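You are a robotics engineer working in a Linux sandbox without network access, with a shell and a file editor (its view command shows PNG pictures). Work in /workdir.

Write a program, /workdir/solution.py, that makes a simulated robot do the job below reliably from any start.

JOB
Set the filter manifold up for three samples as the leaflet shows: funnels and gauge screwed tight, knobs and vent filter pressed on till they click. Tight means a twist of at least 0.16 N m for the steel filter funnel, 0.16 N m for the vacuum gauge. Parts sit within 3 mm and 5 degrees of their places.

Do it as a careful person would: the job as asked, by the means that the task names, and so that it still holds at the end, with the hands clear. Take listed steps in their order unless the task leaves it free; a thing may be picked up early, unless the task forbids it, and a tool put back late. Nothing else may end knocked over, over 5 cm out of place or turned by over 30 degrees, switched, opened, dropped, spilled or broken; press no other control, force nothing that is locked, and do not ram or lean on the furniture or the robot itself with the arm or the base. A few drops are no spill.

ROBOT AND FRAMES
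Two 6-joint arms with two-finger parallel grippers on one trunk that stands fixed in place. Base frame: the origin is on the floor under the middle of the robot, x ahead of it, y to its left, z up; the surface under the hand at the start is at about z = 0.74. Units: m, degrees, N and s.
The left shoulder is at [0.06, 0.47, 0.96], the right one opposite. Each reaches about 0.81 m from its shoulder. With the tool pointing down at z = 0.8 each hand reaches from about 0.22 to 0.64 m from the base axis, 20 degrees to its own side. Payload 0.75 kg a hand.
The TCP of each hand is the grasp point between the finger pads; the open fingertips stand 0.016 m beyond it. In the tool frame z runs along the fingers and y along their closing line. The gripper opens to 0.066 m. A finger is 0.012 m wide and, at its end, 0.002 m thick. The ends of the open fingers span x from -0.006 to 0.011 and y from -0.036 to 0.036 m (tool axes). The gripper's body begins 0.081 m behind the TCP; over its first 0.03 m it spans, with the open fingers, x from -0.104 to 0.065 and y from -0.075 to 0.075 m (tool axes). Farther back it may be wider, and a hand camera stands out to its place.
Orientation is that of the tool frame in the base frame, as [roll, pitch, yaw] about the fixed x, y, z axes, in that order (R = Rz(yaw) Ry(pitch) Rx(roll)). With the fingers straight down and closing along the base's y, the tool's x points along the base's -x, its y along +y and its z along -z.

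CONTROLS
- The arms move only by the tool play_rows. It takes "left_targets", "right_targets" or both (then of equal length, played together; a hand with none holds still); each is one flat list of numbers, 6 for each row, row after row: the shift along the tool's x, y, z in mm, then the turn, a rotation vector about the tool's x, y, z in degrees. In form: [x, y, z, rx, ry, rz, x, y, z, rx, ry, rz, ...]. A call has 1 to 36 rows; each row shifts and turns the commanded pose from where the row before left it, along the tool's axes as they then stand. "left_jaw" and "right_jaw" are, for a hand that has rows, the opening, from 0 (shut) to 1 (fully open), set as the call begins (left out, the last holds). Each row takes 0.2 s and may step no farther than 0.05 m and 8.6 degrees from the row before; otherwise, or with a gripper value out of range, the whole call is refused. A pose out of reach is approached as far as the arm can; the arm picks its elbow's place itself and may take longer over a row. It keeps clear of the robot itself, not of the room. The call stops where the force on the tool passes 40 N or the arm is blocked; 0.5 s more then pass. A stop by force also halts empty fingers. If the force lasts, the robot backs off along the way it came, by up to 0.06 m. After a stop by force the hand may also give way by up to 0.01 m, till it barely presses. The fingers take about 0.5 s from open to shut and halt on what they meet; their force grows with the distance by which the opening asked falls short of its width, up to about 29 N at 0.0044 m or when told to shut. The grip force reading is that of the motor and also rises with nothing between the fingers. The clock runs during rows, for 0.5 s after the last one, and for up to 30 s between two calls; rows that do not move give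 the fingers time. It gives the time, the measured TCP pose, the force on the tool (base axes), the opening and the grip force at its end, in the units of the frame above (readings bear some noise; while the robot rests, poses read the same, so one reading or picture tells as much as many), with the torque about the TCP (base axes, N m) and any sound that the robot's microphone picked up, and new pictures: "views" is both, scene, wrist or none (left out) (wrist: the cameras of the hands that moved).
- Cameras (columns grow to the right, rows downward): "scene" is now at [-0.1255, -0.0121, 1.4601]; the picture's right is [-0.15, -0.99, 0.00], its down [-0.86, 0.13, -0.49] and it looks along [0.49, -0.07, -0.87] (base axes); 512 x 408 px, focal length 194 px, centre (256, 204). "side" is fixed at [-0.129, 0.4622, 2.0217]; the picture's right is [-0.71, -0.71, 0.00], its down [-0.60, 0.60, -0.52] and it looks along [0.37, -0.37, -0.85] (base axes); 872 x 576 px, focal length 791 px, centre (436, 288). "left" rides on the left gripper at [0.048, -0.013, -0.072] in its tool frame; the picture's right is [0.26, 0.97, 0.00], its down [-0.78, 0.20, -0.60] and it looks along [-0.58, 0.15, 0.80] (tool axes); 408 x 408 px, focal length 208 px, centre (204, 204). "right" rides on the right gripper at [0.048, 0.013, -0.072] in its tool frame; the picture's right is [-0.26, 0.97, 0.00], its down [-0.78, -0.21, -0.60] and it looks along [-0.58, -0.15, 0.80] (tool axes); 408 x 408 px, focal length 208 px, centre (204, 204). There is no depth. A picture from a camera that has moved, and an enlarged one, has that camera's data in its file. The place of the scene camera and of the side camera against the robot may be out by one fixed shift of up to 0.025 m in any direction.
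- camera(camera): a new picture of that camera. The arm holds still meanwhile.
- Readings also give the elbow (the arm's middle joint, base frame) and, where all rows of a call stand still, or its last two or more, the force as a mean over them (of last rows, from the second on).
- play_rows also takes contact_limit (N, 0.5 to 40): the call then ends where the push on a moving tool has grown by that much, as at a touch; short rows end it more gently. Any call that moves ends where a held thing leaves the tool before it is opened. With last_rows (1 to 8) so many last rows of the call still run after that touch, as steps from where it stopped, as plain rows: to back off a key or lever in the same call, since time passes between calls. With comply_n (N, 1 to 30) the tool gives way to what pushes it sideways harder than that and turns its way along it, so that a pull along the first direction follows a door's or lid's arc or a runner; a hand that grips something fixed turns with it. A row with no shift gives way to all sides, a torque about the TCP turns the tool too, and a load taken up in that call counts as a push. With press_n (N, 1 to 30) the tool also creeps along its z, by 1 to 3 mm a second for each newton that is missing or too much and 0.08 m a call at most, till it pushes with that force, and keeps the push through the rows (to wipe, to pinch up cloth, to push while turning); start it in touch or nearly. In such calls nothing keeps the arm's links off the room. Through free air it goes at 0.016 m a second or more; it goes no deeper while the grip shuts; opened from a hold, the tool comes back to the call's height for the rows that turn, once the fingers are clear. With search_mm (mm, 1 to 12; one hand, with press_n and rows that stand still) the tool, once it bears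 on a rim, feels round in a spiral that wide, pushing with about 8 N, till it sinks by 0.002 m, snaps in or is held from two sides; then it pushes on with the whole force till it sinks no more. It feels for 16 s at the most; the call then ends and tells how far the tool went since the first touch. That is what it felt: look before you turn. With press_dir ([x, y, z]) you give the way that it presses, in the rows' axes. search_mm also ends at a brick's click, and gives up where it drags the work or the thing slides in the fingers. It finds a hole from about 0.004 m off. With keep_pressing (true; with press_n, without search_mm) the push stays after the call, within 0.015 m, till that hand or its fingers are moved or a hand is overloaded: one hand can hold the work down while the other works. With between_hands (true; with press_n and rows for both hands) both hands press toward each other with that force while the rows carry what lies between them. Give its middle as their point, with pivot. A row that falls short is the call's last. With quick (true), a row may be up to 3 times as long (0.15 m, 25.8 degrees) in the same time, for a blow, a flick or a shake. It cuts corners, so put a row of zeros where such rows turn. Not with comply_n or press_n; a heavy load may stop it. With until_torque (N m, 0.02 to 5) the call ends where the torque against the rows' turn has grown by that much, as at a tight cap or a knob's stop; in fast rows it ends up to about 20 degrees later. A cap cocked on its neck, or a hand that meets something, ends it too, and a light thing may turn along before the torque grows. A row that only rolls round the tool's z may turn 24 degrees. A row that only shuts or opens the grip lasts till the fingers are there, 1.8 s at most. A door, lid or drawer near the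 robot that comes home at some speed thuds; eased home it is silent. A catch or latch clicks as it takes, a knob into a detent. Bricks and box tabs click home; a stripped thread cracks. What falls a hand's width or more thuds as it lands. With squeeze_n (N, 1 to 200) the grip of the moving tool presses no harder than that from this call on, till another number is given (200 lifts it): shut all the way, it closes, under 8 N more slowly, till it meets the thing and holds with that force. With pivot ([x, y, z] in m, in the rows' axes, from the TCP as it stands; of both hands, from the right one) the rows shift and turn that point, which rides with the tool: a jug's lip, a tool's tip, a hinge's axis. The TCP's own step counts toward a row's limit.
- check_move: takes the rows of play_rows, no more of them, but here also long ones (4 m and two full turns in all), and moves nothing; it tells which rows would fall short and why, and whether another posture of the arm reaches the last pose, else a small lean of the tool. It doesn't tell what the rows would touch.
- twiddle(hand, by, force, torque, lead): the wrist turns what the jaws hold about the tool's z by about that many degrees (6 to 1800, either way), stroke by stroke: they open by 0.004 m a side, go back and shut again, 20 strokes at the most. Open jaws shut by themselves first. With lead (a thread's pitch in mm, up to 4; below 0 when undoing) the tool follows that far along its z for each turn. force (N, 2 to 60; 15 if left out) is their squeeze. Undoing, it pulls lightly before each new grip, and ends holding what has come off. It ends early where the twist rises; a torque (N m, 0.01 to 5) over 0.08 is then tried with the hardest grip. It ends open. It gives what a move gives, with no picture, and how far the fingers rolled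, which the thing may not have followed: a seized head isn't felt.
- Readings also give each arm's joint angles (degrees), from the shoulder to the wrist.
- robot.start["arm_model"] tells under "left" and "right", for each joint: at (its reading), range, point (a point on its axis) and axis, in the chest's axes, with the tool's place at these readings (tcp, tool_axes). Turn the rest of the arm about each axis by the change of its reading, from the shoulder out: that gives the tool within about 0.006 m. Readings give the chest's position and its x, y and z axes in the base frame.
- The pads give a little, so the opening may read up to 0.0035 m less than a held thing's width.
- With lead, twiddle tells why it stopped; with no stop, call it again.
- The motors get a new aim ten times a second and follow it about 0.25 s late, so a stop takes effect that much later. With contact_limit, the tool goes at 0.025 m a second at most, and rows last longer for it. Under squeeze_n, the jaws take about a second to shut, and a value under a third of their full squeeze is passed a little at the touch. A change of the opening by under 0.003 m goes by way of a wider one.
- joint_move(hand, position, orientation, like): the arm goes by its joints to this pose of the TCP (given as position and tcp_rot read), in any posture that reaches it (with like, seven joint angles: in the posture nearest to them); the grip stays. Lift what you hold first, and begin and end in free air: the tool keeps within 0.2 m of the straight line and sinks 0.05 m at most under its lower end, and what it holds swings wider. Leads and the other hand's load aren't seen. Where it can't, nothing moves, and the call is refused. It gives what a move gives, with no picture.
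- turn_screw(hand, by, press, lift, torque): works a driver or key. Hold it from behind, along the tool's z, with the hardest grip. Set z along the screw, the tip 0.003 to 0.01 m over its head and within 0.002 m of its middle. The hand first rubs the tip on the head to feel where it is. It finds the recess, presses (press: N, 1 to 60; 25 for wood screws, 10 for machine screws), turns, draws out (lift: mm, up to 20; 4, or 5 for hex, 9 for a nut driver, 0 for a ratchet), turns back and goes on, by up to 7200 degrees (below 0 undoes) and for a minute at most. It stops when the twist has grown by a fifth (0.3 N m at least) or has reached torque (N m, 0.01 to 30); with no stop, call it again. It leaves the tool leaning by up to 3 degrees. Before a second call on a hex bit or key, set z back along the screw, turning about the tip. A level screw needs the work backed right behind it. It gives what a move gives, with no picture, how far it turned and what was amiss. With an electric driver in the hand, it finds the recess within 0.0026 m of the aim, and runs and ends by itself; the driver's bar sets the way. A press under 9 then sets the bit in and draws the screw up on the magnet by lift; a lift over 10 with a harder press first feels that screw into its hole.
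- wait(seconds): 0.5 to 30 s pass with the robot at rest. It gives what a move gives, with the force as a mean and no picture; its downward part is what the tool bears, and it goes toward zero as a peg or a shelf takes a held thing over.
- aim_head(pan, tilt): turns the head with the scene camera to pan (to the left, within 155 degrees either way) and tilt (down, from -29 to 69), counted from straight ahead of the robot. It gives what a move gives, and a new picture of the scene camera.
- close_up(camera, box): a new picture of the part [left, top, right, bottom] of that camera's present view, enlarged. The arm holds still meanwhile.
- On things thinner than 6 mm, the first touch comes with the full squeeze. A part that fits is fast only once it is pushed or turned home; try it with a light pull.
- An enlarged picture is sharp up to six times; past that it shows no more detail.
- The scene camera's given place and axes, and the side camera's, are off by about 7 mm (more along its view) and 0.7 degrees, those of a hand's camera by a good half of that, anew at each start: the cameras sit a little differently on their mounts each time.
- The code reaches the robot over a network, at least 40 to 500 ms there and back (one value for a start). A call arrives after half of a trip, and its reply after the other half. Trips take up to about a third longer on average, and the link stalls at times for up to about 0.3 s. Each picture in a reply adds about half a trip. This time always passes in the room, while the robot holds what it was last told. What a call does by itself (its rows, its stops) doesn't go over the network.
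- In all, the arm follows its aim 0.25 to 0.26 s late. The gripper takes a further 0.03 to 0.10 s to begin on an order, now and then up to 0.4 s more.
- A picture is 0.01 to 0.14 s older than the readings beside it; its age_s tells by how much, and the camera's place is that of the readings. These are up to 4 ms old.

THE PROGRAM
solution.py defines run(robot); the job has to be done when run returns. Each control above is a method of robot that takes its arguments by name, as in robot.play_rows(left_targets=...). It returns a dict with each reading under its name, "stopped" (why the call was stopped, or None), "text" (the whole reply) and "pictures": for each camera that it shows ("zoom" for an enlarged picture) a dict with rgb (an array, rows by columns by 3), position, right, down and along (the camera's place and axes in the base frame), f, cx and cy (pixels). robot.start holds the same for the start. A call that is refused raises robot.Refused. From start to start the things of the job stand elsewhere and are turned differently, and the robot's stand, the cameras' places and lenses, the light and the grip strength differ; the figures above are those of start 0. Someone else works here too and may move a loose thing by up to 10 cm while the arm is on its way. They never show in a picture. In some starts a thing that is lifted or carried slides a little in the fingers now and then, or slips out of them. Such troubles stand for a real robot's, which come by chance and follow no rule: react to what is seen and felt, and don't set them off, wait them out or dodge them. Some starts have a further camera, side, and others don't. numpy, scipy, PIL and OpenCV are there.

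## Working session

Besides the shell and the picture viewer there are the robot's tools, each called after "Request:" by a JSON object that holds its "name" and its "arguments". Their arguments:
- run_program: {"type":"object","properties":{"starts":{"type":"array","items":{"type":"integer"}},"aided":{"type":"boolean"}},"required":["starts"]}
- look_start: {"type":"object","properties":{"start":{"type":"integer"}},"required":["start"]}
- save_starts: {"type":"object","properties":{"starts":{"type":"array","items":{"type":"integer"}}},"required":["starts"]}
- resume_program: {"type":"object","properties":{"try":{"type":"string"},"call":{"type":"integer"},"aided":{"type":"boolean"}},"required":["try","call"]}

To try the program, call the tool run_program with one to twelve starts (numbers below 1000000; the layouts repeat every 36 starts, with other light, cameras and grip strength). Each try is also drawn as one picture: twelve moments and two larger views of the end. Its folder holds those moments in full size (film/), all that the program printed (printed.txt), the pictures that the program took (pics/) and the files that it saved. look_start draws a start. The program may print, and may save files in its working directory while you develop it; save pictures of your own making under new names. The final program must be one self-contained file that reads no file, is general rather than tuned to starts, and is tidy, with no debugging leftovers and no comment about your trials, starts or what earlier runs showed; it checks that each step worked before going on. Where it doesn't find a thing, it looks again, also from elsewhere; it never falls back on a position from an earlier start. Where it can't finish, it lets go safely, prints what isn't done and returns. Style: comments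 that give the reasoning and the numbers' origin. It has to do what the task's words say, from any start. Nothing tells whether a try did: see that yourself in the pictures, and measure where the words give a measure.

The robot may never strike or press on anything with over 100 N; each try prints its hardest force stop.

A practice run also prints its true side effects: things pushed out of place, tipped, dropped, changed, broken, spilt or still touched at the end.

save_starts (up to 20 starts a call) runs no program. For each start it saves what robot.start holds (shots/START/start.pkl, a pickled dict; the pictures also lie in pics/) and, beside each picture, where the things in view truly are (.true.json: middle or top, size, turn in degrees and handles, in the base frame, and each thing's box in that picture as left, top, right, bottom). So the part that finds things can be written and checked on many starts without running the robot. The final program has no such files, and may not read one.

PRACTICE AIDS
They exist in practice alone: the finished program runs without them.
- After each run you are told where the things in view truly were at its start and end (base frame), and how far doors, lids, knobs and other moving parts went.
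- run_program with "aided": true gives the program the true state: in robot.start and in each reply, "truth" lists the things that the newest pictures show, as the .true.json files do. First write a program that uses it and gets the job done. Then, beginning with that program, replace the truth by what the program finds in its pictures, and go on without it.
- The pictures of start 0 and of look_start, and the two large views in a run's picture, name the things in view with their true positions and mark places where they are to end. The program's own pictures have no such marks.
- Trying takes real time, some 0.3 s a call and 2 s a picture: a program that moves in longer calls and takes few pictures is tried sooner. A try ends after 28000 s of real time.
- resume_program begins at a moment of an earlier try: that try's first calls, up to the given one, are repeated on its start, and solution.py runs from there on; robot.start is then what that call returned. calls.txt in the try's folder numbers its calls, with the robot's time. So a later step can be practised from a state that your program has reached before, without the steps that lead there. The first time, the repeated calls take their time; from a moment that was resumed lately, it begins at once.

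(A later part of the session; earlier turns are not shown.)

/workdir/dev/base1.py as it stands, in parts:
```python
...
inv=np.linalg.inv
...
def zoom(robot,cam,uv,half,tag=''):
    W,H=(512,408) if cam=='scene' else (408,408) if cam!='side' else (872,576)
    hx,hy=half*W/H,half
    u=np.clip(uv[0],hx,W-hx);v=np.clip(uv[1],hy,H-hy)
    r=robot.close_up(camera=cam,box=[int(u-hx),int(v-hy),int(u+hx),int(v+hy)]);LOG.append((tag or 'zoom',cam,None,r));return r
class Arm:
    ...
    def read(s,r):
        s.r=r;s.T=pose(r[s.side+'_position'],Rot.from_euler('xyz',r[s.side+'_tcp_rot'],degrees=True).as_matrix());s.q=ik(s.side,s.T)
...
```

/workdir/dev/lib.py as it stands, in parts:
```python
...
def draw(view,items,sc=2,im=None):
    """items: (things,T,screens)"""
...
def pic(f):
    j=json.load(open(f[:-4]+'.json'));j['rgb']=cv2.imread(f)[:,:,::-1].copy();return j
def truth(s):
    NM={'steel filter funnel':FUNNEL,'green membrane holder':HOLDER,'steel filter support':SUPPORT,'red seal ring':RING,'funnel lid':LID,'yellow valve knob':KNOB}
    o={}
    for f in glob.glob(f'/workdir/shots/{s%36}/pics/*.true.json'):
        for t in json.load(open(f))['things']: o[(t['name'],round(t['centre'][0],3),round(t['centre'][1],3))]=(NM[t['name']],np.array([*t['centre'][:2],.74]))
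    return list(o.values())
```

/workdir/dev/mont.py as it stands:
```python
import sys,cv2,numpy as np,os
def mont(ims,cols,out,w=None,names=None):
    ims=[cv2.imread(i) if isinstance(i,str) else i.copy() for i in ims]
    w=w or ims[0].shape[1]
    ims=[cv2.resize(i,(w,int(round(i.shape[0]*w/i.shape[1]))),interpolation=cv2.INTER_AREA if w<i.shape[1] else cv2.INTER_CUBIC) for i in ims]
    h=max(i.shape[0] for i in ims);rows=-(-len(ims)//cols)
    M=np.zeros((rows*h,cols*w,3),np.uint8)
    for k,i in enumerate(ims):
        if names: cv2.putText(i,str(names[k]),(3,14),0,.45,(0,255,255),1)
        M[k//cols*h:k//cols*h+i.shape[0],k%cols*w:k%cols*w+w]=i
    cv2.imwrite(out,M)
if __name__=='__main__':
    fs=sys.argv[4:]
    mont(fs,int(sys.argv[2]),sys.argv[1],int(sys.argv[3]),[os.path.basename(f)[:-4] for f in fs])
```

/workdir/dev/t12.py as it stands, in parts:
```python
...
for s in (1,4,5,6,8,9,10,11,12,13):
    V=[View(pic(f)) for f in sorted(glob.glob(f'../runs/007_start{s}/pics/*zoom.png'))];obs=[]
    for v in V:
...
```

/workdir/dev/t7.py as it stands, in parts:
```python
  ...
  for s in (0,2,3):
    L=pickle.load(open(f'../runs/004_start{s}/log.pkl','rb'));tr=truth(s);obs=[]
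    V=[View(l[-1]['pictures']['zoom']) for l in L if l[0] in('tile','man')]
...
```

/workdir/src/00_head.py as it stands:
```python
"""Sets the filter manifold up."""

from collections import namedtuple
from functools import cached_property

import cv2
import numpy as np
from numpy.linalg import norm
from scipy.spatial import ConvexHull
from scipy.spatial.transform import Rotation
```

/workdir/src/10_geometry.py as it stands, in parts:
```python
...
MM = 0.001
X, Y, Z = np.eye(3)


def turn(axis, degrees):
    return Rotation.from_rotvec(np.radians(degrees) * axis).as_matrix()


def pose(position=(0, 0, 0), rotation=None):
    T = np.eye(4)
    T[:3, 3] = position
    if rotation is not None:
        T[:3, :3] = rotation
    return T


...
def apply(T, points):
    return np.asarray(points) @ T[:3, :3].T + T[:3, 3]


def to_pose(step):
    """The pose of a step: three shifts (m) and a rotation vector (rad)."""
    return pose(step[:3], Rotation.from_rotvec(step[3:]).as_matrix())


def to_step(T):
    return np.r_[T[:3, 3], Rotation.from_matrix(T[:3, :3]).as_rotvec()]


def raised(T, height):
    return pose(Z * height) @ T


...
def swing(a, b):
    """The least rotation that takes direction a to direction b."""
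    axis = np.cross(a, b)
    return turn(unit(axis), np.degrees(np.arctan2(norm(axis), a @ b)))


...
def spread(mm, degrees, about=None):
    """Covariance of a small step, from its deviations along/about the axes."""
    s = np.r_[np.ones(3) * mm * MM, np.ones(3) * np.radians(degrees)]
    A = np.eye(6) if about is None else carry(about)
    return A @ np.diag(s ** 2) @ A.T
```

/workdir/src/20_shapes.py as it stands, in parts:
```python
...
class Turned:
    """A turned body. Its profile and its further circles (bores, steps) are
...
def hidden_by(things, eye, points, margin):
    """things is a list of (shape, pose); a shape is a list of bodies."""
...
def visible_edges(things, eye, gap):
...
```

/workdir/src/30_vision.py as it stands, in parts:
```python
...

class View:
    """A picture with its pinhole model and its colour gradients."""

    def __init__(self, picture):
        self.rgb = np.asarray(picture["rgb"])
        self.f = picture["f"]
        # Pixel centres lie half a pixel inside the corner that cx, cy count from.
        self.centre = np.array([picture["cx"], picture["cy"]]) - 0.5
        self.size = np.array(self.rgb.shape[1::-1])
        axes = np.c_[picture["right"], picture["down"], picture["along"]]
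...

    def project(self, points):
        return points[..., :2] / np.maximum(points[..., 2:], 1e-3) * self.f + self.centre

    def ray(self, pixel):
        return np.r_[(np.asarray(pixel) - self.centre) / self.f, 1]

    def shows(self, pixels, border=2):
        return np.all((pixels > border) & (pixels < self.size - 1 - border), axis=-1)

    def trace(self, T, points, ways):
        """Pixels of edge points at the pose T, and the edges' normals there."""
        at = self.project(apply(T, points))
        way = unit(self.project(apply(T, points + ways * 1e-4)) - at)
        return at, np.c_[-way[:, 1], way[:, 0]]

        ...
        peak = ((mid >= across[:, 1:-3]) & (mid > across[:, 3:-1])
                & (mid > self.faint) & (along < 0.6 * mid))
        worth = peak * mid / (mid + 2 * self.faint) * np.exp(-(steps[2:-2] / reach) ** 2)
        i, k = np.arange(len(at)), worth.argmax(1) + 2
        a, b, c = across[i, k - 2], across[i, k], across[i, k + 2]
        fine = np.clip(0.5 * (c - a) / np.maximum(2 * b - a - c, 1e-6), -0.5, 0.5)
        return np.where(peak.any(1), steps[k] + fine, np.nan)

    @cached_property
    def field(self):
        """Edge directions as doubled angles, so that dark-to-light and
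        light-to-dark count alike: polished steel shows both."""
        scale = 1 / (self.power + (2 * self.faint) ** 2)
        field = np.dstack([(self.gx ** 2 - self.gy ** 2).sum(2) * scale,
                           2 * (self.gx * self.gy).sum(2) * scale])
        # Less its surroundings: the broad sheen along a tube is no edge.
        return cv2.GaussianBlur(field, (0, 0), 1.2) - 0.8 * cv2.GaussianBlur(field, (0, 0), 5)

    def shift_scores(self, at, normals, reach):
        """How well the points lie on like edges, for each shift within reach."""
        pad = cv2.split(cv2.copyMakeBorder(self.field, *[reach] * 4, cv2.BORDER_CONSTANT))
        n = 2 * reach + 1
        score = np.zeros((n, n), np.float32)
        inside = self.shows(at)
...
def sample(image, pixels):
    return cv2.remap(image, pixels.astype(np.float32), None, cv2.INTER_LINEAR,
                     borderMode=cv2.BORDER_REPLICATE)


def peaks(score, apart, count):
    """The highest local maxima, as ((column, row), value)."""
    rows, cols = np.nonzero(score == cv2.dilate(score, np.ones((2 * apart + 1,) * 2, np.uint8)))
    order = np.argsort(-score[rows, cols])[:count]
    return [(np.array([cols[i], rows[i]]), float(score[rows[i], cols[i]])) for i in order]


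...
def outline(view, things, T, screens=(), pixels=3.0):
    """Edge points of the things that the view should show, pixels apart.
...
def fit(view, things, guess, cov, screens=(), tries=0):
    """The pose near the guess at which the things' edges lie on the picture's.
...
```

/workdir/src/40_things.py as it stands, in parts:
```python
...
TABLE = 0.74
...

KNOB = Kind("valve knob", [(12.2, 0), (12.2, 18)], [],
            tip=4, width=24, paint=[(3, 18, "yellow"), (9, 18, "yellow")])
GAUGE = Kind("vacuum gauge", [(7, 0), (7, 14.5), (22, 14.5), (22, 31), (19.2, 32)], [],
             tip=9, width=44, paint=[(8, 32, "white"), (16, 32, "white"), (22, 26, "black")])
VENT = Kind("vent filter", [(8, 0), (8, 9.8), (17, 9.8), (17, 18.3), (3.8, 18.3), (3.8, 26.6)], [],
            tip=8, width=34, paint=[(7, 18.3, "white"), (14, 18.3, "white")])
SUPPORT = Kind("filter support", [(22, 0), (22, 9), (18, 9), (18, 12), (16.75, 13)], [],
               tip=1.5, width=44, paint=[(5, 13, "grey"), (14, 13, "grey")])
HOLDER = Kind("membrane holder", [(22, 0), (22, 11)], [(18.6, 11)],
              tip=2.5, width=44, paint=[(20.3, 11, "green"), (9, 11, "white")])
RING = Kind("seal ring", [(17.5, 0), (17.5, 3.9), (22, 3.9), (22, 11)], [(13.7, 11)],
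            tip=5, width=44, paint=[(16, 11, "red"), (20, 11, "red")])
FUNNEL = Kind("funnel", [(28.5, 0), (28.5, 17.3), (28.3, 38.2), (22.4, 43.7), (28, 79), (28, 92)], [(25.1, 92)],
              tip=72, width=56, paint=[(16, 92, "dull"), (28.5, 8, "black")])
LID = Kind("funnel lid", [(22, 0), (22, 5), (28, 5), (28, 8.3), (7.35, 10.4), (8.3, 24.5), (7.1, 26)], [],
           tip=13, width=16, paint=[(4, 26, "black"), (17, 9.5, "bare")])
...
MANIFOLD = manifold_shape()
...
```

View /workdir/v/a.png

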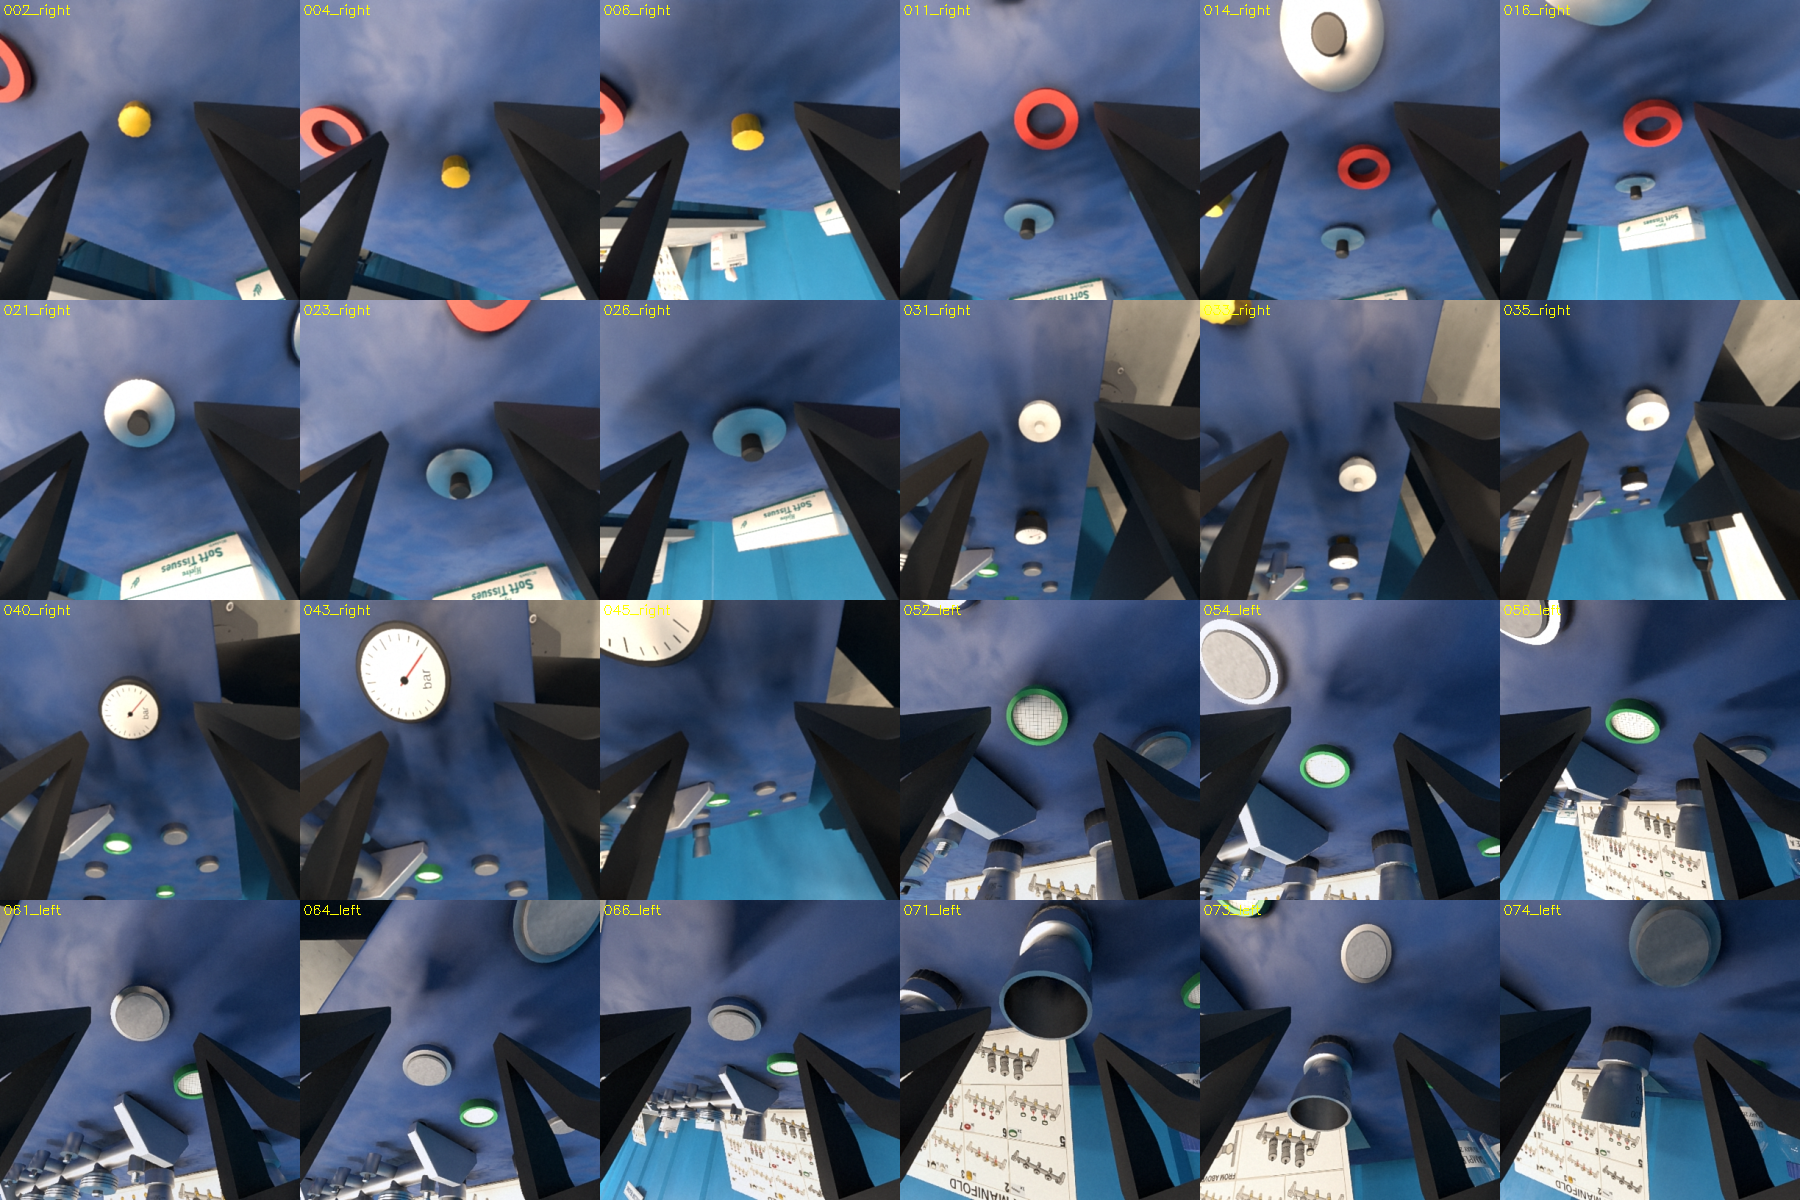

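```bash
cd /workdir && python - <<'E'
s=open('src/40_things.py').read()
s=s.replace('(16, 92, "dull")','(16, 92, "black")').replace('"bare"','"steel"')
s=s.replace('''           tip=13, width=16, paint=[(4, 26, "black"), (17, 9.5, "steel")])
''','''           tip=13, width=16, paint=[(4, 26, "black"), (17, 9.5, "steel")])
KINDS = (KNOB, GAUGE, VENT, SUPPORT, HOLDER, RING, FUNNEL, LID)
''')
open('src/40_things.py','w').write(s)
s=open('src/30_vision.py').read()
s=s.replace('''class View:
''','''# Bounds on red less green and on blue less green, both over the brightness, and
# on the brightness: wide enough for shade, glare and a colour cast.
COLOURS = {
    "yellow": ((-0.12, -1, 70), (0.3, -0.13, 255)),
    "red": ((0.3, -0.2, 60), (1, 0.15, 255)),
    "green": ((-1, -1, 40), (-0.2, -0.1, 255)),
    "white": ((-0.1, -0.12, 150), (0.1, 0.1, 255)),
    "grey": ((-0.1, -0.1, 80), (0.1, 0.09, 235)),
    "black": ((-0.2, -0.12, 0), (0.15, 0.18, 105)),
    "steel": ((-0.3, -0.12, 85), (0.1, 0.19, 255)),
    "table": ((-0.3, 0.17, 45), (-0.02, 0.5, 255)),
}


class View:
''')
s=s.replace('''    def project(self, points):''','''    @cached_property
    def colours(self):
        r, g, b = cv2.split(cv2.GaussianBlur(self.rgb.astype(np.float32), (0, 0), 0.7))
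        bright = np.maximum(r, np.maximum(g, b)).clip(0, 255)
        shade = np.dstack([(r - g) / (bright + 20), (b - g) / (bright + 20), bright])
        return {name: cv2.inRange(shade, *bounds) / np.float32(255) for name, bounds in COLOURS.items()}

    def project(self, points):''',1)
open('src/30_vision.py','w').write(s)
E
cat > src/45_finding.py <<'E'

# --------------------------------------------------------------------------
# Finding things on the table, in any camera's picture
# --------------------------------------------------------------------------

HERE = np.eye(4)


def sliding(mm, degrees=0.01):
    """Covariance of a thing that stands level at a known height."""
    return spread(np.array([mm, mm, 0.3]), np.array([0.1, 0.1, degrees]))


def circle(radius, height, count=24):
    a = np.linspace(0, 2 * np.pi, count, endpoint=False)
    return np.c_[radius * np.cos(a), radius * np.sin(a), np.full(count, height)]


def on_table(view, camera, pixel):
    way = camera[:3, :3] @ view.ray(pixel)
    return camera[:3, 3] + way * (TABLE - camera[2, 3]) / min(way[2], -0.2)


def paint_share(view, kind, T, screens):
    """How much of its least well matched colour a part at T shows; None if it is hidden."""
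    shares = []
    for radius, height, colour in kind.paint:
        points = circle(radius * MM, height * MM)
        points = apply(T, points[~hidden_by([(kind.shape, HERE)], inv(T)[:3, 3], points, -0.3 * MM)])
        at = view.project(points)
        at = at[view.shows(at) & ~hidden_by(screens, np.zeros(3), points, MM)]
        if len(at) >= 6:
            shares.append(sample(view.colours[colour], at[None]).mean())
        elif not shares:
            return None
    return min(shares)


def likely_places(view, camera, kind):
    """Where the table, seen from above, has the colours of this kind with blue around."""
    cell = 2.5 * MM
    corners = np.array([on_table(view, camera, view.size * (u, v)) for u in (0, 1) for v in (0, 1)])
    low, high = np.maximum(corners.min(0)[:2], (0.1, -1.0)), np.minimum(corners.max(0)[:2], (0.85, 0.6))
    if np.any(high - low < 0.05):
        return []
    grid = np.dstack(np.meshgrid(*[np.arange(a, b, cell) for a, b in zip(low, high)], TABLE))

    def share(radius, height, colour):
        at = view.project(apply(inv(camera), grid + Z * height))
        n = int(radius / cell) + 1
        kernel = np.maximum(1 - abs(np.hypot(*np.mgrid[-n:n + 1, -n:n + 1]) - radius / cell), 0)
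        return cv2.filter2D(sample(view.colours[colour], at) * view.shows(at), -1, kernel / kernel.sum())

    score = np.sqrt(share(kind.radius + 8 * MM, 0, "table").clip(0))
    for radius, height, colour in kind.paint:
        # Of a ring on the side wall, less than half is ever in sight.
        most = 0.4 if radius * MM >= kind.radius else 1
        score *= np.minimum(share(radius * MM, height * MM, colour) / most, 1)
    return [grid[row, col] for (col, row), value in peaks(score, 5, 5) if value > 0.06]


Sighting = namedtuple("Sighting", "score kind pose view camera")


def sightings(view, camera, kinds, known):
    """All that may be a part of these kinds standing on the table.
    known: the things, with their poses, whose places are known already."""
    screens = [(shape, inv(camera) @ T) for shape, T in known]
    found = []
    for kind in kinds:
        for place in likely_places(view, camera, kind):
            guess = inv(camera) @ pose(place)
            if paint_share(view, kind, guess, screens):
                f = fit(view, [(kind.shape, HERE)], guess, sliding(4), screens, tries=1)
                whole = len(visible_edges([(kind.shape, HERE)], inv(f.T)[:3, 3], 3 * norm(f.T[:3, 3]) / view.f)[0])
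                edges = np.sqrt(f.share * f.count / whole)
                place = (camera @ f.T)[:3, 3] * (1, 1, 0) + Z * TABLE
                score = edges * np.sqrt(paint_share(view, kind, f.T, screens) or 0)
                found.append(Sighting(score, kind, pose(place), view, camera))
    return found


def best_sightings(found, wanted, known, least):
    """Takes the best of the sightings that don't contradict one another;
    wanted tells how many of each kind."""
    taken = []
    for s in sorted(found, key=lambda s: -s.score):
        if s.score < least or sum(t.kind is s.kind for t in taken) >= wanted[s.kind]:
            continue
        others = known + [(t.kind.shape, t.pose) for t in taken]
        screens = [(shape, inv(s.camera) @ T) for shape, T in others]
        apart = all(norm(T[:2, 3] - s.pose[:2, 3]) > s.kind.radius + 0.01 for _, T in others)
        if apart and paint_share(s.view, s.kind, inv(s.camera) @ s.pose, screens):
            taken.append(s)
    return taken


def find_manifold(views):
    """The manifold's pose and the scene camera's, corrected so that the manifold
    stands level on the table; None if no picture shows it."""
    rough = []
    for view in views:
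        for u, v in product((0.3, 0.5, 0.7), (0.15, 0.38, 0.62, 0.85)):
            middle = view.size * (u, v)
            guess = inv(view.told) @ pose(on_table(view, view.told, middle))
            points, ways = outline(view, [(MANIFOLD, HERE)], guess, pixels=10)
            for yaw in range(-12, 13, 3):
                score = view.shift_scores(*view.trace(guess @ pose(rotation=turn(Z, yaw)), points, ways), 60)
                (spot, value), = peaks(score, 4, 1)
                place = on_table(view, view.told, middle + spot - 60)
                rough.append((value * len(points), view, pose(place, turn(Z, yaw))))
    fits = []
    for _, view, T in sorted(rough, key=lambda r: -r[0])[:5]:
        guess = inv(view.told) @ T
        cov = spread(15, 0.7, inv(guess)) + sliding(15, 2)
        fits.append(fit(view, [(MANIFOLD, HERE)], guess, cov, tries=40))
    best = max(fits, key=lambda f: f.count * f.share)
    if best.share < 0.55:
        return None
    T = views[0].told @ best.T
    level = pose((*T[:2, 3], TABLE), swing(T[:3, 2], Z) @ T[:3, :3])
    return level, level @ inv(best.T)

E
sed -i 's/^from functools import cached_property/from functools import cached_property\nfrom itertools import product/' src/00_head.py
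cd dev; cat > t13.py <<'E'
from lib import *
OUT={}
for s in (1,4,5,6,8,9,10,11,12,13,0,2,3):
    d=f'../runs/007_start{s}' if s not in(0,2,3) else f'../runs/004_start{s}'
    V=[View(pic(f)) for f in sorted(glob.glob(d+'/pics/*zoom.png'))[:6]];t=time.time()
    M,cam=find_manifold(V);t1=time.time()
    known=[(MANIFOLD,M)];F=[x for v in V for x in sightings(v,cam,KINDS,known)]
    B=best_sightings(F,{k:9 for k in KINDS},known,.1)
    print(s,round(t1-t,1),round(time.time()-t1,1),' | '.join(k.name.split()[-1][:4]+' '+' '.join('%d'%(100*b.score) for b in B if b.kind is k) for k in KINDS))
    B=best_sightings(F,{k:1 if k in(GAUGE,VENT) else 3 for k in KINDS},known,.2)
    E=np.array([min((b.pose[:2,3]-p[:2] for b in B if b.kind is k),key=norm) for k,p in truth(s)])*1e3
    print('   ',np.median(E,0).round(1),np.sort(norm(E-np.median(E,0),axis=1))[-4:].round(1))
    OUT[s]=dict(M=M,cam=cam,off=np.median(E,0)/1e3,parts=[(KINDS.index(b.kind),b.pose,V.index(b.view)) for b in B],dir=d)
pickle.dump(OUT,open('surv.pkl','wb'))
E
python t13.py
```

```text
1 13.0 6.1 knob 64 63 63 | gaug 77 | filt 50 31 30 25 24 23 19 16 | supp 77 74 73 28 23 20 18 13 | hold 84 83 82 | ring 98 97 91 | funn 75 63 60 | lid 78 75 52 11
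    [-3.3 16.1] [3.5 3.6 4.1 4.5]
4 14.0 5.9 knob 70 62 13 10 | gaug 64 12 | filt 54 37 26 26 25 24 21 21 20 | supp 75 72 69 29 26 24 19 14 | hold 88 85 73 | ring 94 94 92 | funn 71 69 66 | lid 75 75 72
    [-14.3 -13. ] [3.8 4.1 4.1 5.4]
5 11.6 5.2 knob 67 64 62 | gaug 68 10 | filt 56 34 32 30 30 28 18 | supp 73 71 69 14 14 13 | hold 83 73 68 | ring 98 94 92 | funn 63 62 62 | lid 68 65 63
    [ 13.6 -23.1] [4.9 5.2 5.3 5.5]
6 10.7 5.5 knob 64 36 33 13 13 | gaug 61 | filt 67 33 29 28 23 23 23 21 16 | supp 71 66 64 16 | hold 84 75 68 | ring 95 93 92 | funn 60 60 57 10 | lid 78 75 60
    [-12.5  15.7] [5.3 5.3 5.4 6.8]
8 10.3 6.1 knob 75 63 58 | gaug 59 | filt 57 30 29 26 24 21 20 17 | supp 73 68 67 27 13 10 | hold 81 77 65 | ring 98 97 94 | funn 65 60 60 10 | lid 74 70 65
    [ 12.3 -21.5] [8.7 8.7 9.4 9.4]
9 11.1 4.9 knob 62 62 48 14 13 | gaug 66 | filt 56 30 27 22 21 21 | supp 75 72 72 20 17 12 | hold 89 76 68 | ring 98 96 92 | funn 73 63 58 10 | lid 76 75 68
    [4.2 9.6] [7.9 8.3 8.6 9.4]
10 10.3 5.7 knob 64 62 56 13 12 | gaug 59 10 | filt 60 26 25 25 19 | supp 75 71 69 20 20 18 14 | hold 87 80 67 | ring 97 93 91 | funn 65 60 57 | lid 72 69 65 11
    [-14.7 -11.5] [5.2 6.4 6.5 7.7]
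11 8.6 4.5 knob 63 60 54 12 | gaug 80 12 | filt 54 27 20 18 16 15 | supp 73 73 73 22 13 | hold 76 74 70 | ring 99 98 95 | funn 65 62 47 15 | lid 74 74 71 12 10
    [18.1  2.1] [5.4 5.4 5.5 6.6]
12 8.6 4.1 knob 61 59 56 14 | gaug 68 | filt 66 27 25 25 20 17 15 15 | supp 74 71 68 15 14 | hold 81 75 75 | ring 97 94 94 | funn 54 54 40 | lid 78 69 54 18
    [-5.3 15.3] [2.7 2.8 3.2 4.9]
13 8.2 5.4 knob 58 58 54 13 | gaug 78 | filt 39 29 26 25 24 20 18 12 | supp 76 76 75 19 17 16 14 13 12 | hold 87 87 44 | ring 98 98 92 | funn 65 61 58 10 | lid 74 69 65
    [13.7 18.9] [3.8 3.9 3.9 4.6]
0 10.0 5.9 knob 65 63 62 13 | gaug 68 | filt 56 30 26 26 24 19 18 17 | supp 73 71 69 26 17 16 15 | hold 82 77 62 | ring 97 97 96 | funn 69 63 59 11 | lid 73 70 69
    [-13.2  21.5] [3.9 4.2 5.1 5.1]
2 10.0 6.2 knob 66 64 63 12 | gaug 66 | filt 69 28 26 21 | supp 73 72 71 26 20 18 18 17 16 | hold 73 70 64 | ring 97 96 94 | funn 59 58 51 10 | lid 73 69 67
    [12.9 22.9] [1.2 2.2 2.3 2.4]
3 10.8 6.7 knob 70 66 64 | gaug 72 | filt 58 31 29 23 16 | supp 72 70 68 23 19 19 12 | hold 83 74 65 | ring 96 96 95 | funn 62 61 56 10 10 | lid 72 66 54
    [  9.6 -12.8] [2.1 2.3 2.3 2.5]
```

```bash
cd /workdir/dev; cat > t14.py <<'E'
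from lib import *
O=pickle.load(open('surv.pkl','rb'));ims=[]
for k in (VENT,GAUGE,KNOB):
    obs=[]
    for s,o in O.items():
        fs=sorted(glob.glob(o['dir']+'/pics/*zoom.png'))
        for ki,P,vi in o['parts']:
            if KINDS[ki] is k: obs.append((View(pic(fs[vi])),inv(o['cam'])@P));break
    r=[]
    for sc in np.arange(.8,1.15,.025):
        sh=[([Turned(k.shape[0].profile*1000*sc)],I)]
        r.append((round(np.mean([fit(v,sh,G,sliding(2),tries=1).share for v,G in obs]),2),round(sc,3)))
    print(k.name,' '.join('%.3f:%.2f'%(b,a) for a,b in r));sh=[([Turned(k.shape[0].profile*1000*max(r)[1])],I)]
    for v,G in obs[:4]:
        f=fit(v,sh,G,sliding(2),tries=1);c=(v.project(apply(f.T,[0,0,.012]))*6).astype(int)
        for it in ([],[(sh,f.T,[])]): ims.append(cv2.getRectSubPix(draw(v,it,6),(380,380),tuple(map(float,c))))
mont(ims,8,'../v/a.png',220)
E
python t14.py
```

```text
vent filter 0.800:0.35 0.825:0.36 0.850:0.34 0.875:0.35 0.900:0.43 0.925:0.56 0.950:0.71 0.975:0.70 1.000:0.57 1.025:0.43 1.050:0.40 1.075:0.35 1.100:0.33 1.125:0.33
vacuum gauge 0.800:0.29 0.825:0.31 0.850:0.32 0.875:0.46 0.900:0.43 0.925:0.48 0.950:0.53 0.975:0.54 1.000:0.71 1.025:0.59 1.050:0.40 1.075:0.37 1.100:0.36 1.125:0.34
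valve knob 0.800:0.46 0.825:0.52 0.850:0.58 0.875:0.65 0.900:0.71 0.925:0.90 0.950:0.91 0.975:0.73 1.000:0.66 1.025:0.51 1.050:0.46 1.075:0.43 1.100:0.42 1.125:0.38
```

View /workdir/v/a.png

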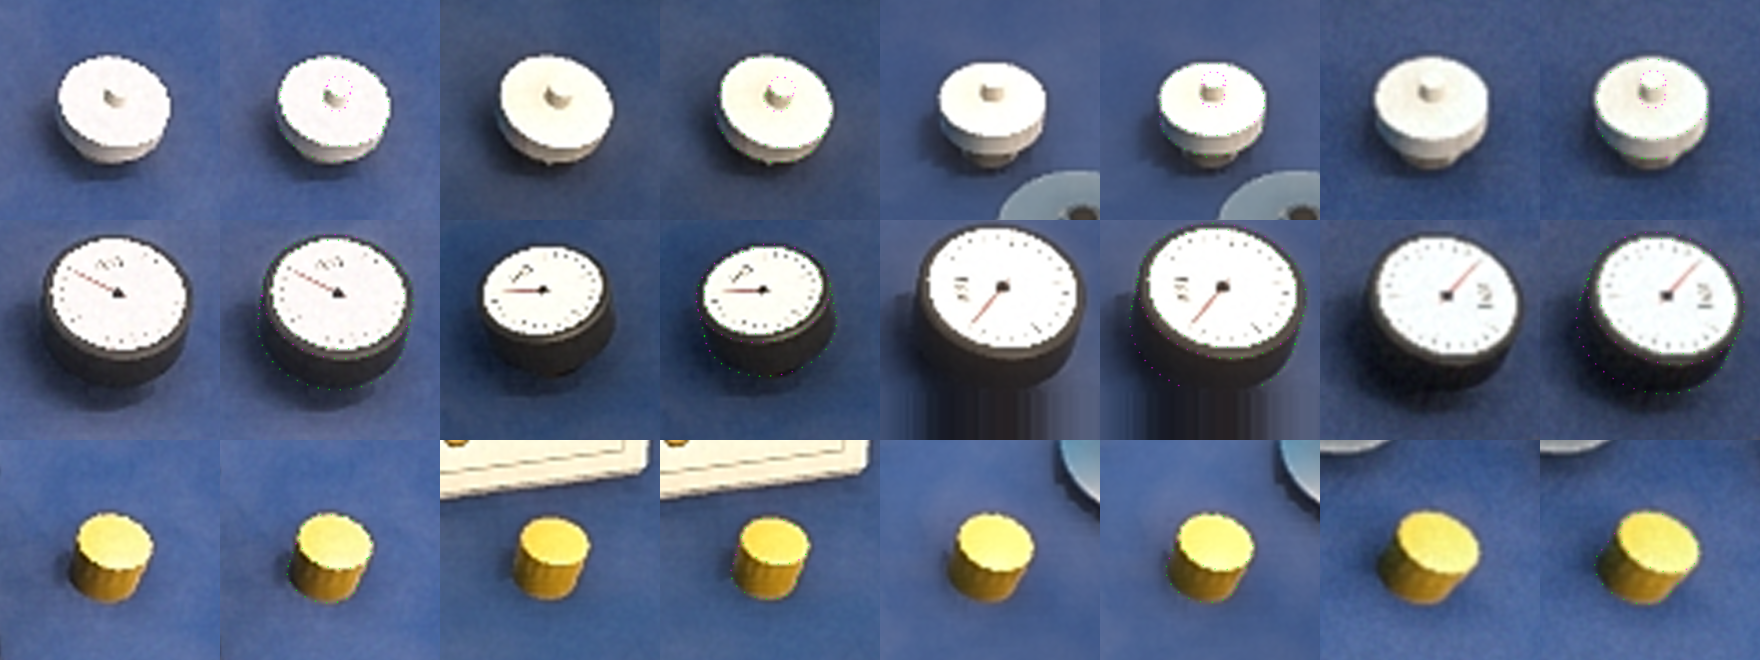

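```bash
cd /workdir && python - <<'E'
s=open('src/40_things.py').read()
s=s.replace('[(12.2, 0), (12.2, 18)]','[(11.5, 0), (11.5, 18)]').replace('(9, 18, "yellow")','(8, 18, "yellow")')
s=s.replace('[(8, 0), (8, 9.8), (17, 9.8), (17, 18.3), (3.8, 18.3), (3.8, 26.6)]','[(7.6, 0), (7.6, 9.3), (16.1, 9.3), (16.1, 17.3), (3.6, 17.3), (3.6, 25.2)]')
s=s.replace('width=34, paint=[(7, 18.3, "white"), (14, 18.3, "white")]','width=32, paint=[(7, 17.3, "white"), (13, 17.3, "white")]')
open('src/40_things.py','w').write(s)
s=open('src/10_geometry.py').read()
s=s.replace("return Rotation.from_rotvec(np.radians(degrees) * axis).as_matrix()","return cv2.Rodrigues(np.radians(degrees) * axis)[0]")
s=s.replace("X, Y, Z = np.eye(3)\n","X, Y, Z = np.eye(3)\nHERE = np.eye(4)\n")
open('src/10_geometry.py','w').write(s)
s=open('src/45_finding.py').read()
s=s.replace("HERE = np.eye(4)\n\n\n","")
open('src/45_finding.py','w').write(s)
E
cat > src/50_arm.py <<'E'

# --------------------------------------------------------------------------
# The arms
# --------------------------------------------------------------------------

# From robot.start["arm_model"]. Joints: base turn, shoulder, elbow, forearm
# roll, wrist bend, tool roll. Poses here count from the shoulder.
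UPPER_ARM, FOREARM, HAND = np.array([0.05955, 0, 0.3]), 0.3, 0.1997
JOINT_RANGE = np.array([(-120, -100, 14, -80, 14, -170), (120, 69.3, 172, 80, 122, 170)])
DOWN = np.diag([-1.0, 1, -1])
FLANGE = turn(Y, -90) @ DOWN


def forward(q):
    R = turn(Z, q[0]) @ turn(Y, q[1])
    elbow = R @ UPPER_ARM
    R = R @ turn(Y, q[2] - 90)
    wrist = elbow + R[:, 0] * FOREARM
    R = R @ turn(X, q[3]) @ turn(Y, q[4]) @ turn(X, q[5])
    return pose(wrist + R[:, 0] * HAND, R @ FLANGE)


def inverse(T):
    """The elbow-up joints for a pose. Out of reach, the arm comes out stretched,
    which is beyond JOINT_RANGE."""
    wrist = T[:3, 3] - HAND * T[:3, 2]
    a, d = norm(UPPER_ARM), norm(wrist)
    base, rise, crook, upper, lower = np.degrees([
        np.arctan2(wrist[1], wrist[0]), np.arcsin(wrist[2] / d), np.arcsin(UPPER_ARM[2] / a),
        np.arccos(min(1, (a * a + d * d - FOREARM ** 2) / (2 * a * d))),
        np.arccos(min(1, (FOREARM ** 2 + d * d - a * a) / (2 * FOREARM * d)))])
    shoulder, slope = crook - rise - upper, lower - rise
    R = (turn(Z, base) @ turn(Y, slope)).T @ T[:3, :3] @ FLANGE.T
    hand = np.degrees([np.arctan2(R[1, 0], -R[2, 0]), np.arccos(R[0, 0].clip(-1, 1)), np.arctan2(R[0, 1], R[0, 2])])
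    return np.r_[base, shoulder, slope + 90 - shoulder, hand]


def in_range(q):
    return bool(np.all((q >= JOINT_RANGE[0]) & (q <= JOINT_RANGE[1])))


def row_ends(length):
    """The shares of a way, so many full rows long, at which its rows end. They
    start gently and die away, so that no joint coasts beyond where it is led."""
    left, step = [0.0], 0.012
    while left[-1] < length or len(left) < 2:
        left.append(left[-1] + step)
        step = min(2.2 * step, 1, max(0.2, 0.55 * (length - left[-1])))
    return 1 - np.array(left[-2::-1]) / left[-1]


class Arm:
    """One arm: where its tool truly is, and how to get it to a true pose."""

    # What the joints' offsets leave unexplained; it changes with the posture.
    SLACK = spread(1.0, 0.25)

    def __init__(self, robot, side):
        self.robot, self.side = robot, side
        self.sign = 1 if side == "left" else -1
        self.shoulder = np.array([0.06, self.sign * 0.47, 0.96])
        self.mount = pose((0.0483, -self.sign * 0.0128, -0.072),
                          turn(Z, self.sign * 165.18) @ turn(Y, 36.64) @ turn(Z, -90))
        # A Kalman filter learns from the hand camera how the readings err: the
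        # shoulder's shift against the scene camera's frame (m), an offset for
        # each joint (degrees), and the slack.
        self.errors = np.zeros(15)
        self.cov = block_diag(np.diag(np.square([0.018, 0.018, 0.005, 0.8, 1, 1, 3, 3, 3])), self.SLACK)
        # A joint comes to rest short of its aim by its play, and low by its sag (degrees).
        self.play = np.array([0.27, 0.6, 0.5, 0.25, 0.4, 0.45])
        self.sag = np.array([0, 0.7, 0.5, 0, 0, 0])
        self.aim = None
        self.q = None
        self.note(robot.start)

    # ---- Readings and what they truly mean

    def note(self, reply):
        self.reply = reply
        rotation = Rotation.from_euler("xyz", reply[self.side + "_tcp_rot"], degrees=True).as_matrix()
        q = inverse(pose(reply[self.side + "_position"] - self.shoulder, rotation))
        if self.q is not None:
            kept = np.exp(-norm(q - self.q) / 60)
            fade = np.r_[np.ones(9), np.full(6, kept)]
            self.errors *= fade
            self.cov *= np.outer(fade, fade)
            self.cov[9:, 9:] += (1 - kept ** 2) * self.SLACK
        self.q = q
        self.opening = reply[self.side + "_grip_width"]

    def true_pose(self, q, errors=None):
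        errors = self.errors if errors is None else errors
        return pose(self.shoulder + errors[:3]) @ forward(q + errors[3:9]) @ to_pose(errors[9:])

    def joints(self, T):
        T = pose(-self.shoulder - self.errors[:3]) @ T @ inv(to_pose(self.errors[9:]))
        return inverse(T) - self.errors[3:9]

    @property
    def tool(self):
        return self.true_pose(self.q)

    # ---- Moving

    def set_aim(self, q):
        """Rows count from the pose last commanded, which no reading tells and a
        stop changes. A joint move to a pose close by makes it known again."""
        T = forward(q)
        like = np.insert(q * (-self.sign, 1, 1, -self.sign, 1, -self.sign), 2, 0)
        self.note(self.robot.joint_move(
            hand=self.side, position=(T[:3, 3] + self.shoulder).tolist(), like=like.tolist(),
            orientation=Rotation.from_matrix(T[:3, :3]).as_euler("xyz", degrees=True).tolist()))
        self.aim = q

    def rows(self, aims, opening=None, **options):
        """Plays one row to each of these joint aims; tells whether all were played."""
        if opening is not None:
            options[self.side + "_jaw"] = min(1.0, opening / 0.066)
        for first in range(0, len(aims), 36):
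            some = list(aims[first:first + 36])
            poses = [forward(q) for q in [self.aim] + some]
            steps = np.array([to_step(inv(a) @ b) for a, b in zip(poses, poses[1:])])
            options[self.side + "_targets"] = np.c_[steps[:, :3] / MM, np.degrees(steps[:, 3:])].ravel().tolist()
            self.note(self.robot.play_rows(**options))
            self.aim = some[-1]
            if self.reply["stopped"] or "out of reach" in self.reply["text"]:
                self.aim = self.q - self.sag
                return False
        return True

    def follow(self, path, **options):
        """Leads the joints along a path, each from ahead by its play."""
        path = np.vstack([self.q, path])
        poses = [forward(q) for q in path]
        steps = np.array([to_step(inv(a) @ b) for a, b in zip(poses, poses[1:])])
        # Rows of 36 mm or 6 degrees leave room for the play within a row's limits.
        way = np.r_[0, np.maximum(norm(steps[:, :3], axis=1) / 0.034, norm(steps[:, 3:], axis=1) / 0.1).cumsum()]
        stops = np.array([np.interp(row_ends(way[-1]) * way[-1], way, joint) for joint in path.T]).T
        pull, aims = np.zeros(6), []
        for before, q in zip([self.q, *stops], stops):
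            pull = np.clip(pull + (q - before) / 0.03, -1, 1)
            if not aims:
                aims.append(before - self.sag + pull * self.play)
            aims.append(q - self.sag + pull * self.play)
        if not self.rows(aims, **options):
            return False
        miss = self.q - path[-1]
        self.last = (path[0], path[-1], pull, miss, self.q - self.aim)
        self.sag += 0.4 * miss * abs(pull)
        self.play -= 0.4 * miss * pull
        return True

    def line(self, goal, start=None):
        """The joints along the straight way to a pose."""
        start = self.tool if start is None else start
        step = to_step(inv(start) @ goal)
        count = 1 + int(max(norm(step[:3]) / 0.008, norm(step[3:]) / 0.07))
        return [self.joints(start @ to_pose(step * (i + 1) / count)) for i in range(count)]

E
sed -i 's/^from scipy.spatial import/from scipy.linalg import block_diag\nfrom scipy.spatial import/' src/00_head.py
cat > dev/harness.py <<'E'

import pickle,traceback,time as _time,sys
np.set_printoptions(precision=2,suppress=True,linewidth=200)
U=np.array([1e3,1e3,1e3,57.3,57.3,57.3]);I=np.eye(4)
LOG=[];DATA=[]
class Spy:
    def __init__(s,robot): s._r=robot;s.start=robot.start;s.Refused=robot.Refused;s.n=0;s.t=0
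    def __getattr__(s,name):
        if name.startswith('_'): raise AttributeError(name)
        def call(**kw):
            r=getattr(s._r,name)(**kw);s.n+=1;s.t=r.get('t',s.t)
            LOG.append((name,kw,{k:v for k,v in r.items() if k!='pictures'}))
            odd=[l for l in r['text'].split('\n') if not l.startswith(('t:','left_','right_','chest','head','right joints','left joints'))]
            if name not in('camera','close_up','aim_head') and (odd or r['stopped']): print('   #%d t=%.0f %s:'%(s.n,s.t,name),r['stopped'],'|'.join(odd)[:600])
            return r
        return call
def run(robot):
    global SPY
    SPY=Spy(robot);t0=_time.time()
    try: experiment(SPY)
    except BaseException: traceback.print_exc(file=sys.stdout)
    print('real',round(_time.time()-t0),'cpu',round(_time.process_time()),'robot',SPY.t,'calls',SPY.n)
    pickle.dump((LOG,DATA),open('log.pkl','wb'))
    print('\n'*3000)
E
cat > build.sh <<'E'
#!/bin/bash
# ./build.sh dev/eX.py  -> experiment ; ./build.sh -> final
cd /workdir
if [ -n "$1" ]; then cat src/[0-8]*.py dev/harness.py "$@" > solution.py; else cat src/*.py > solution.py; fi
python -c "import ast;ast.parse(open('solution.py').read())" && (python -m pyflakes solution.py 2>/dev/null; true)
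E
chmod +x build.sh
cat > dev/e1.py <<'E'
def experiment(robot):
    a=Arm(robot,'right');l=Arm(robot,'left');rng=np.random.default_rng(0)
    def show(tag,G):
        q0,q1,pull,miss,e=a.last;DATA.append((tag,)+a.last)
        print(tag,'%.0f'%SPY.t,'d',q1-q0,'miss',miss,'e',e,'mm',(a.tool[:3,3]-G[:3,3])*1e3,a.reply['right_wrist_force'])
    for p,yaw in (((.42,-.3),90),((.44,-.08),90),((.3,-.6),0)):
        G=pose((*p,.93),turn(Z,yaw)@DOWN)
        a.set_aim(a.joints(raised(G,.03)))
        for k in range(2):
            G=pose((*p,.93),turn(Z,yaw)@DOWN)
            if k: a.follow(a.line(raised(G,.03)));show('up',raised(G,.03))
            a.follow(a.line(G));show('down',G)
            G=pose((*rng.normal(0,.002,2),-.008))@G
            for i in range(3): a.follow(a.line(G));show('fix%d'%i,G)
            G=raised(G,-.008);a.follow(a.line(G));show('in',G)
    if robot.start['pictures']['scene']['f']<196:
        l.set_aim(l.joints(pose((.36,.2,1.05),turn(Z,-90)@turn(Y,-65)@DOWN)))
        for yaw in (0,90,45,180):
            a.set_aim(a.joints(pose((.36,-.1,.93),turn(Z,yaw)@DOWN)));robot.camera(camera='left');DATA.append(('pic',a.tool))
E
./build.sh dev/e1.py; python -m pyflakes --version
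```

```text
python3.13: No module named pyflakes
```

Request:
{"name": "run_program", "arguments": {"starts": [0,2], "aided": true}}

```text
start 0: the program ran to its end; ended at 75 s after 45 calls; force stops 0; side effects: none; picture: runs/008_start0/film.png
truly, at the start (base frame, m): steel filter support middle [0.275, 0.211, 0.746], turned -34.0 degrees; green membrane holder middle [0.662, 0.197, 0.745], turned -72.0 degrees; red seal ring middle [0.367, -0.732, 0.745], turned 32.0 degrees; funnel lid middle [0.607, -0.482, 0.753], turned 47.0 degrees; steel filter support middle [0.481, 0.147, 0.746], turned 177.0 degrees; green membrane holder middle [0.4, 0.077, 0.745], turned 55.0 degrees; red seal ring middle [0.495, -0.544, 0.745], turned -91.0 degrees; funnel lid middle [0.405, -0.517, 0.753], turned -106.0 degrees; steel filter support middle [0.307, 0.084, 0.746], turned 161.0 degrees; green membrane holder middle [0.394, 0.323, 0.745], turned -69.0 degrees; red seal ring middle [0.311, -0.456, 0.745], turned -10.0 degrees; funnel lid middle [0.59, -0.621, 0.753], turned 6.0 degrees; steel filter funnel middle [0.572, 0.067, 0.786], turned -180.0 degrees; yellow valve knob middle [0.461, -0.697, 0.749], turned 86.0 degrees; steel filter funnel middle [0.57, -0.108, 0.786], turned -124.0 degrees; yellow valve knob middle [0.332, -0.374, 0.749], turned -93.0 degrees
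truly, at the end (base frame, m): steel filter support middle [0.275, 0.211, 0.746], turned -34.0 degrees; green membrane holder middle [0.662, 0.197, 0.745], turned -72.0 degrees; red seal ring middle [0.367, -0.732, 0.745], turned 32.0 degrees; funnel lid middle [0.607, -0.482, 0.753], turned 47.0 degrees; steel filter support middle [0.481, 0.147, 0.746], turned 177.0 degrees; green membrane holder middle [0.4, 0.077, 0.745], turned 55.0 degrees; red seal ring middle [0.495, -0.544, 0.745], turned -91.0 degrees; funnel lid middle [0.405, -0.517, 0.753], turned -106.0 degrees; steel filter support middle [0.307, 0.084, 0.746], turned 161.0 degrees; green membrane holder middle [0.394, 0.323, 0.745], turned -69.0 degrees; red seal ring middle [0.311, -0.456, 0.745], turned -10.0 degrees; funnel lid middle [0.59, -0.621, 0.753], turned 6.0 degrees; steel filter funnel middle [0.572, 0.067, 0.786], turned -180.0 degrees; yellow valve knob middle [0.461, -0.697, 0.749], turned 86.0 degrees; steel filter funnel middle [0.57, -0.108, 0.786], turned -124.0 degrees; yellow valve knob middle [0.332, -0.374, 0.749], turned -93.0 degrees

start 2: the program ran to its end; ended at 64 s after 36 calls; force stops 0; side effects: none; picture: runs/008_start2/film.png
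truly, at the start (base frame, m): steel filter support middle [0.274, 0.002, 0.746], turned -164.0 degrees; green membrane holder middle [0.562, -0.186, 0.745], turned 83.0 degrees; red seal ring middle [0.32, -0.532, 0.745], turned -37.0 degrees; funnel lid middle [0.59, -0.581, 0.753], turned 10.0 degrees; steel filter support middle [0.325, -0.125, 0.746], turned 97.0 degrees; green membrane holder middle [0.599, 0.049, 0.745], turned -32.0 degrees; red seal ring middle [0.416, -0.543, 0.745], turned -146.0 degrees; funnel lid middle [0.564, -0.366, 0.753], turned 157.0 degrees; steel filter support middle [0.323, 0.105, 0.746], turned -59.0 degrees; green membrane holder middle [0.378, 0.233, 0.745], turned 52.0 degrees; red seal ring middle [0.338, -0.742, 0.745], turned -161.0 degrees; funnel lid middle [0.34, -0.628, 0.753], turned -164.0 degrees; steel filter funnel middle [0.447, 0.054, 0.786], turned 81.0 degrees; yellow valve knob middle [0.508, -0.779, 0.749], turned 85.0 degrees; steel filter funnel middle [0.593, -0.064, 0.786], turned 141.0 degrees; yellow valve knob middle [0.318, -0.309, 0.749], turned 132.0 degrees
truly, at the end (base frame, m): steel filter support middle [0.274, 0.002, 0.746], turned -164.0 degrees; green membrane holder middle [0.562, -0.186, 0.745], turned 83.0 degrees; red seal ring middle [0.32, -0.532, 0.745], turned -37.0 degrees; funnel lid middle [0.59, -0.581, 0.753], turned 10.0 degrees; steel filter support middle [0.325, -0.125, 0.746], turned 97.0 degrees; green membrane holder middle [0.599, 0.049, 0.745], turned -32.0 degrees; red seal ring middle [0.416, -0.543, 0.745], turned -146.0 degrees; funnel lid middle [0.564, -0.366, 0.753], turned 157.0 degrees; steel filter support middle [0.323, 0.105, 0.746], turned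 -59.0 degrees; green membrane holder middle [0.378, 0.233, 0.745], turned 52.0 degrees; red seal ring middle [0.338, -0.742, 0.745], turned -161.0 degrees; funnel lid middle [0.34, -0.628, 0.753], turned -164.0 degrees; steel filter funnel middle [0.447, 0.054, 0.786], turned 81.0 degrees; yellow valve knob middle [0.508, -0.779, 0.749], turned 85.0 degrees; steel filter funnel middle [0.593, -0.064, 0.786], turned 141.0 degrees; yellow valve knob middle [0.318, -0.309, 0.749], turned 132.0 degrees
```

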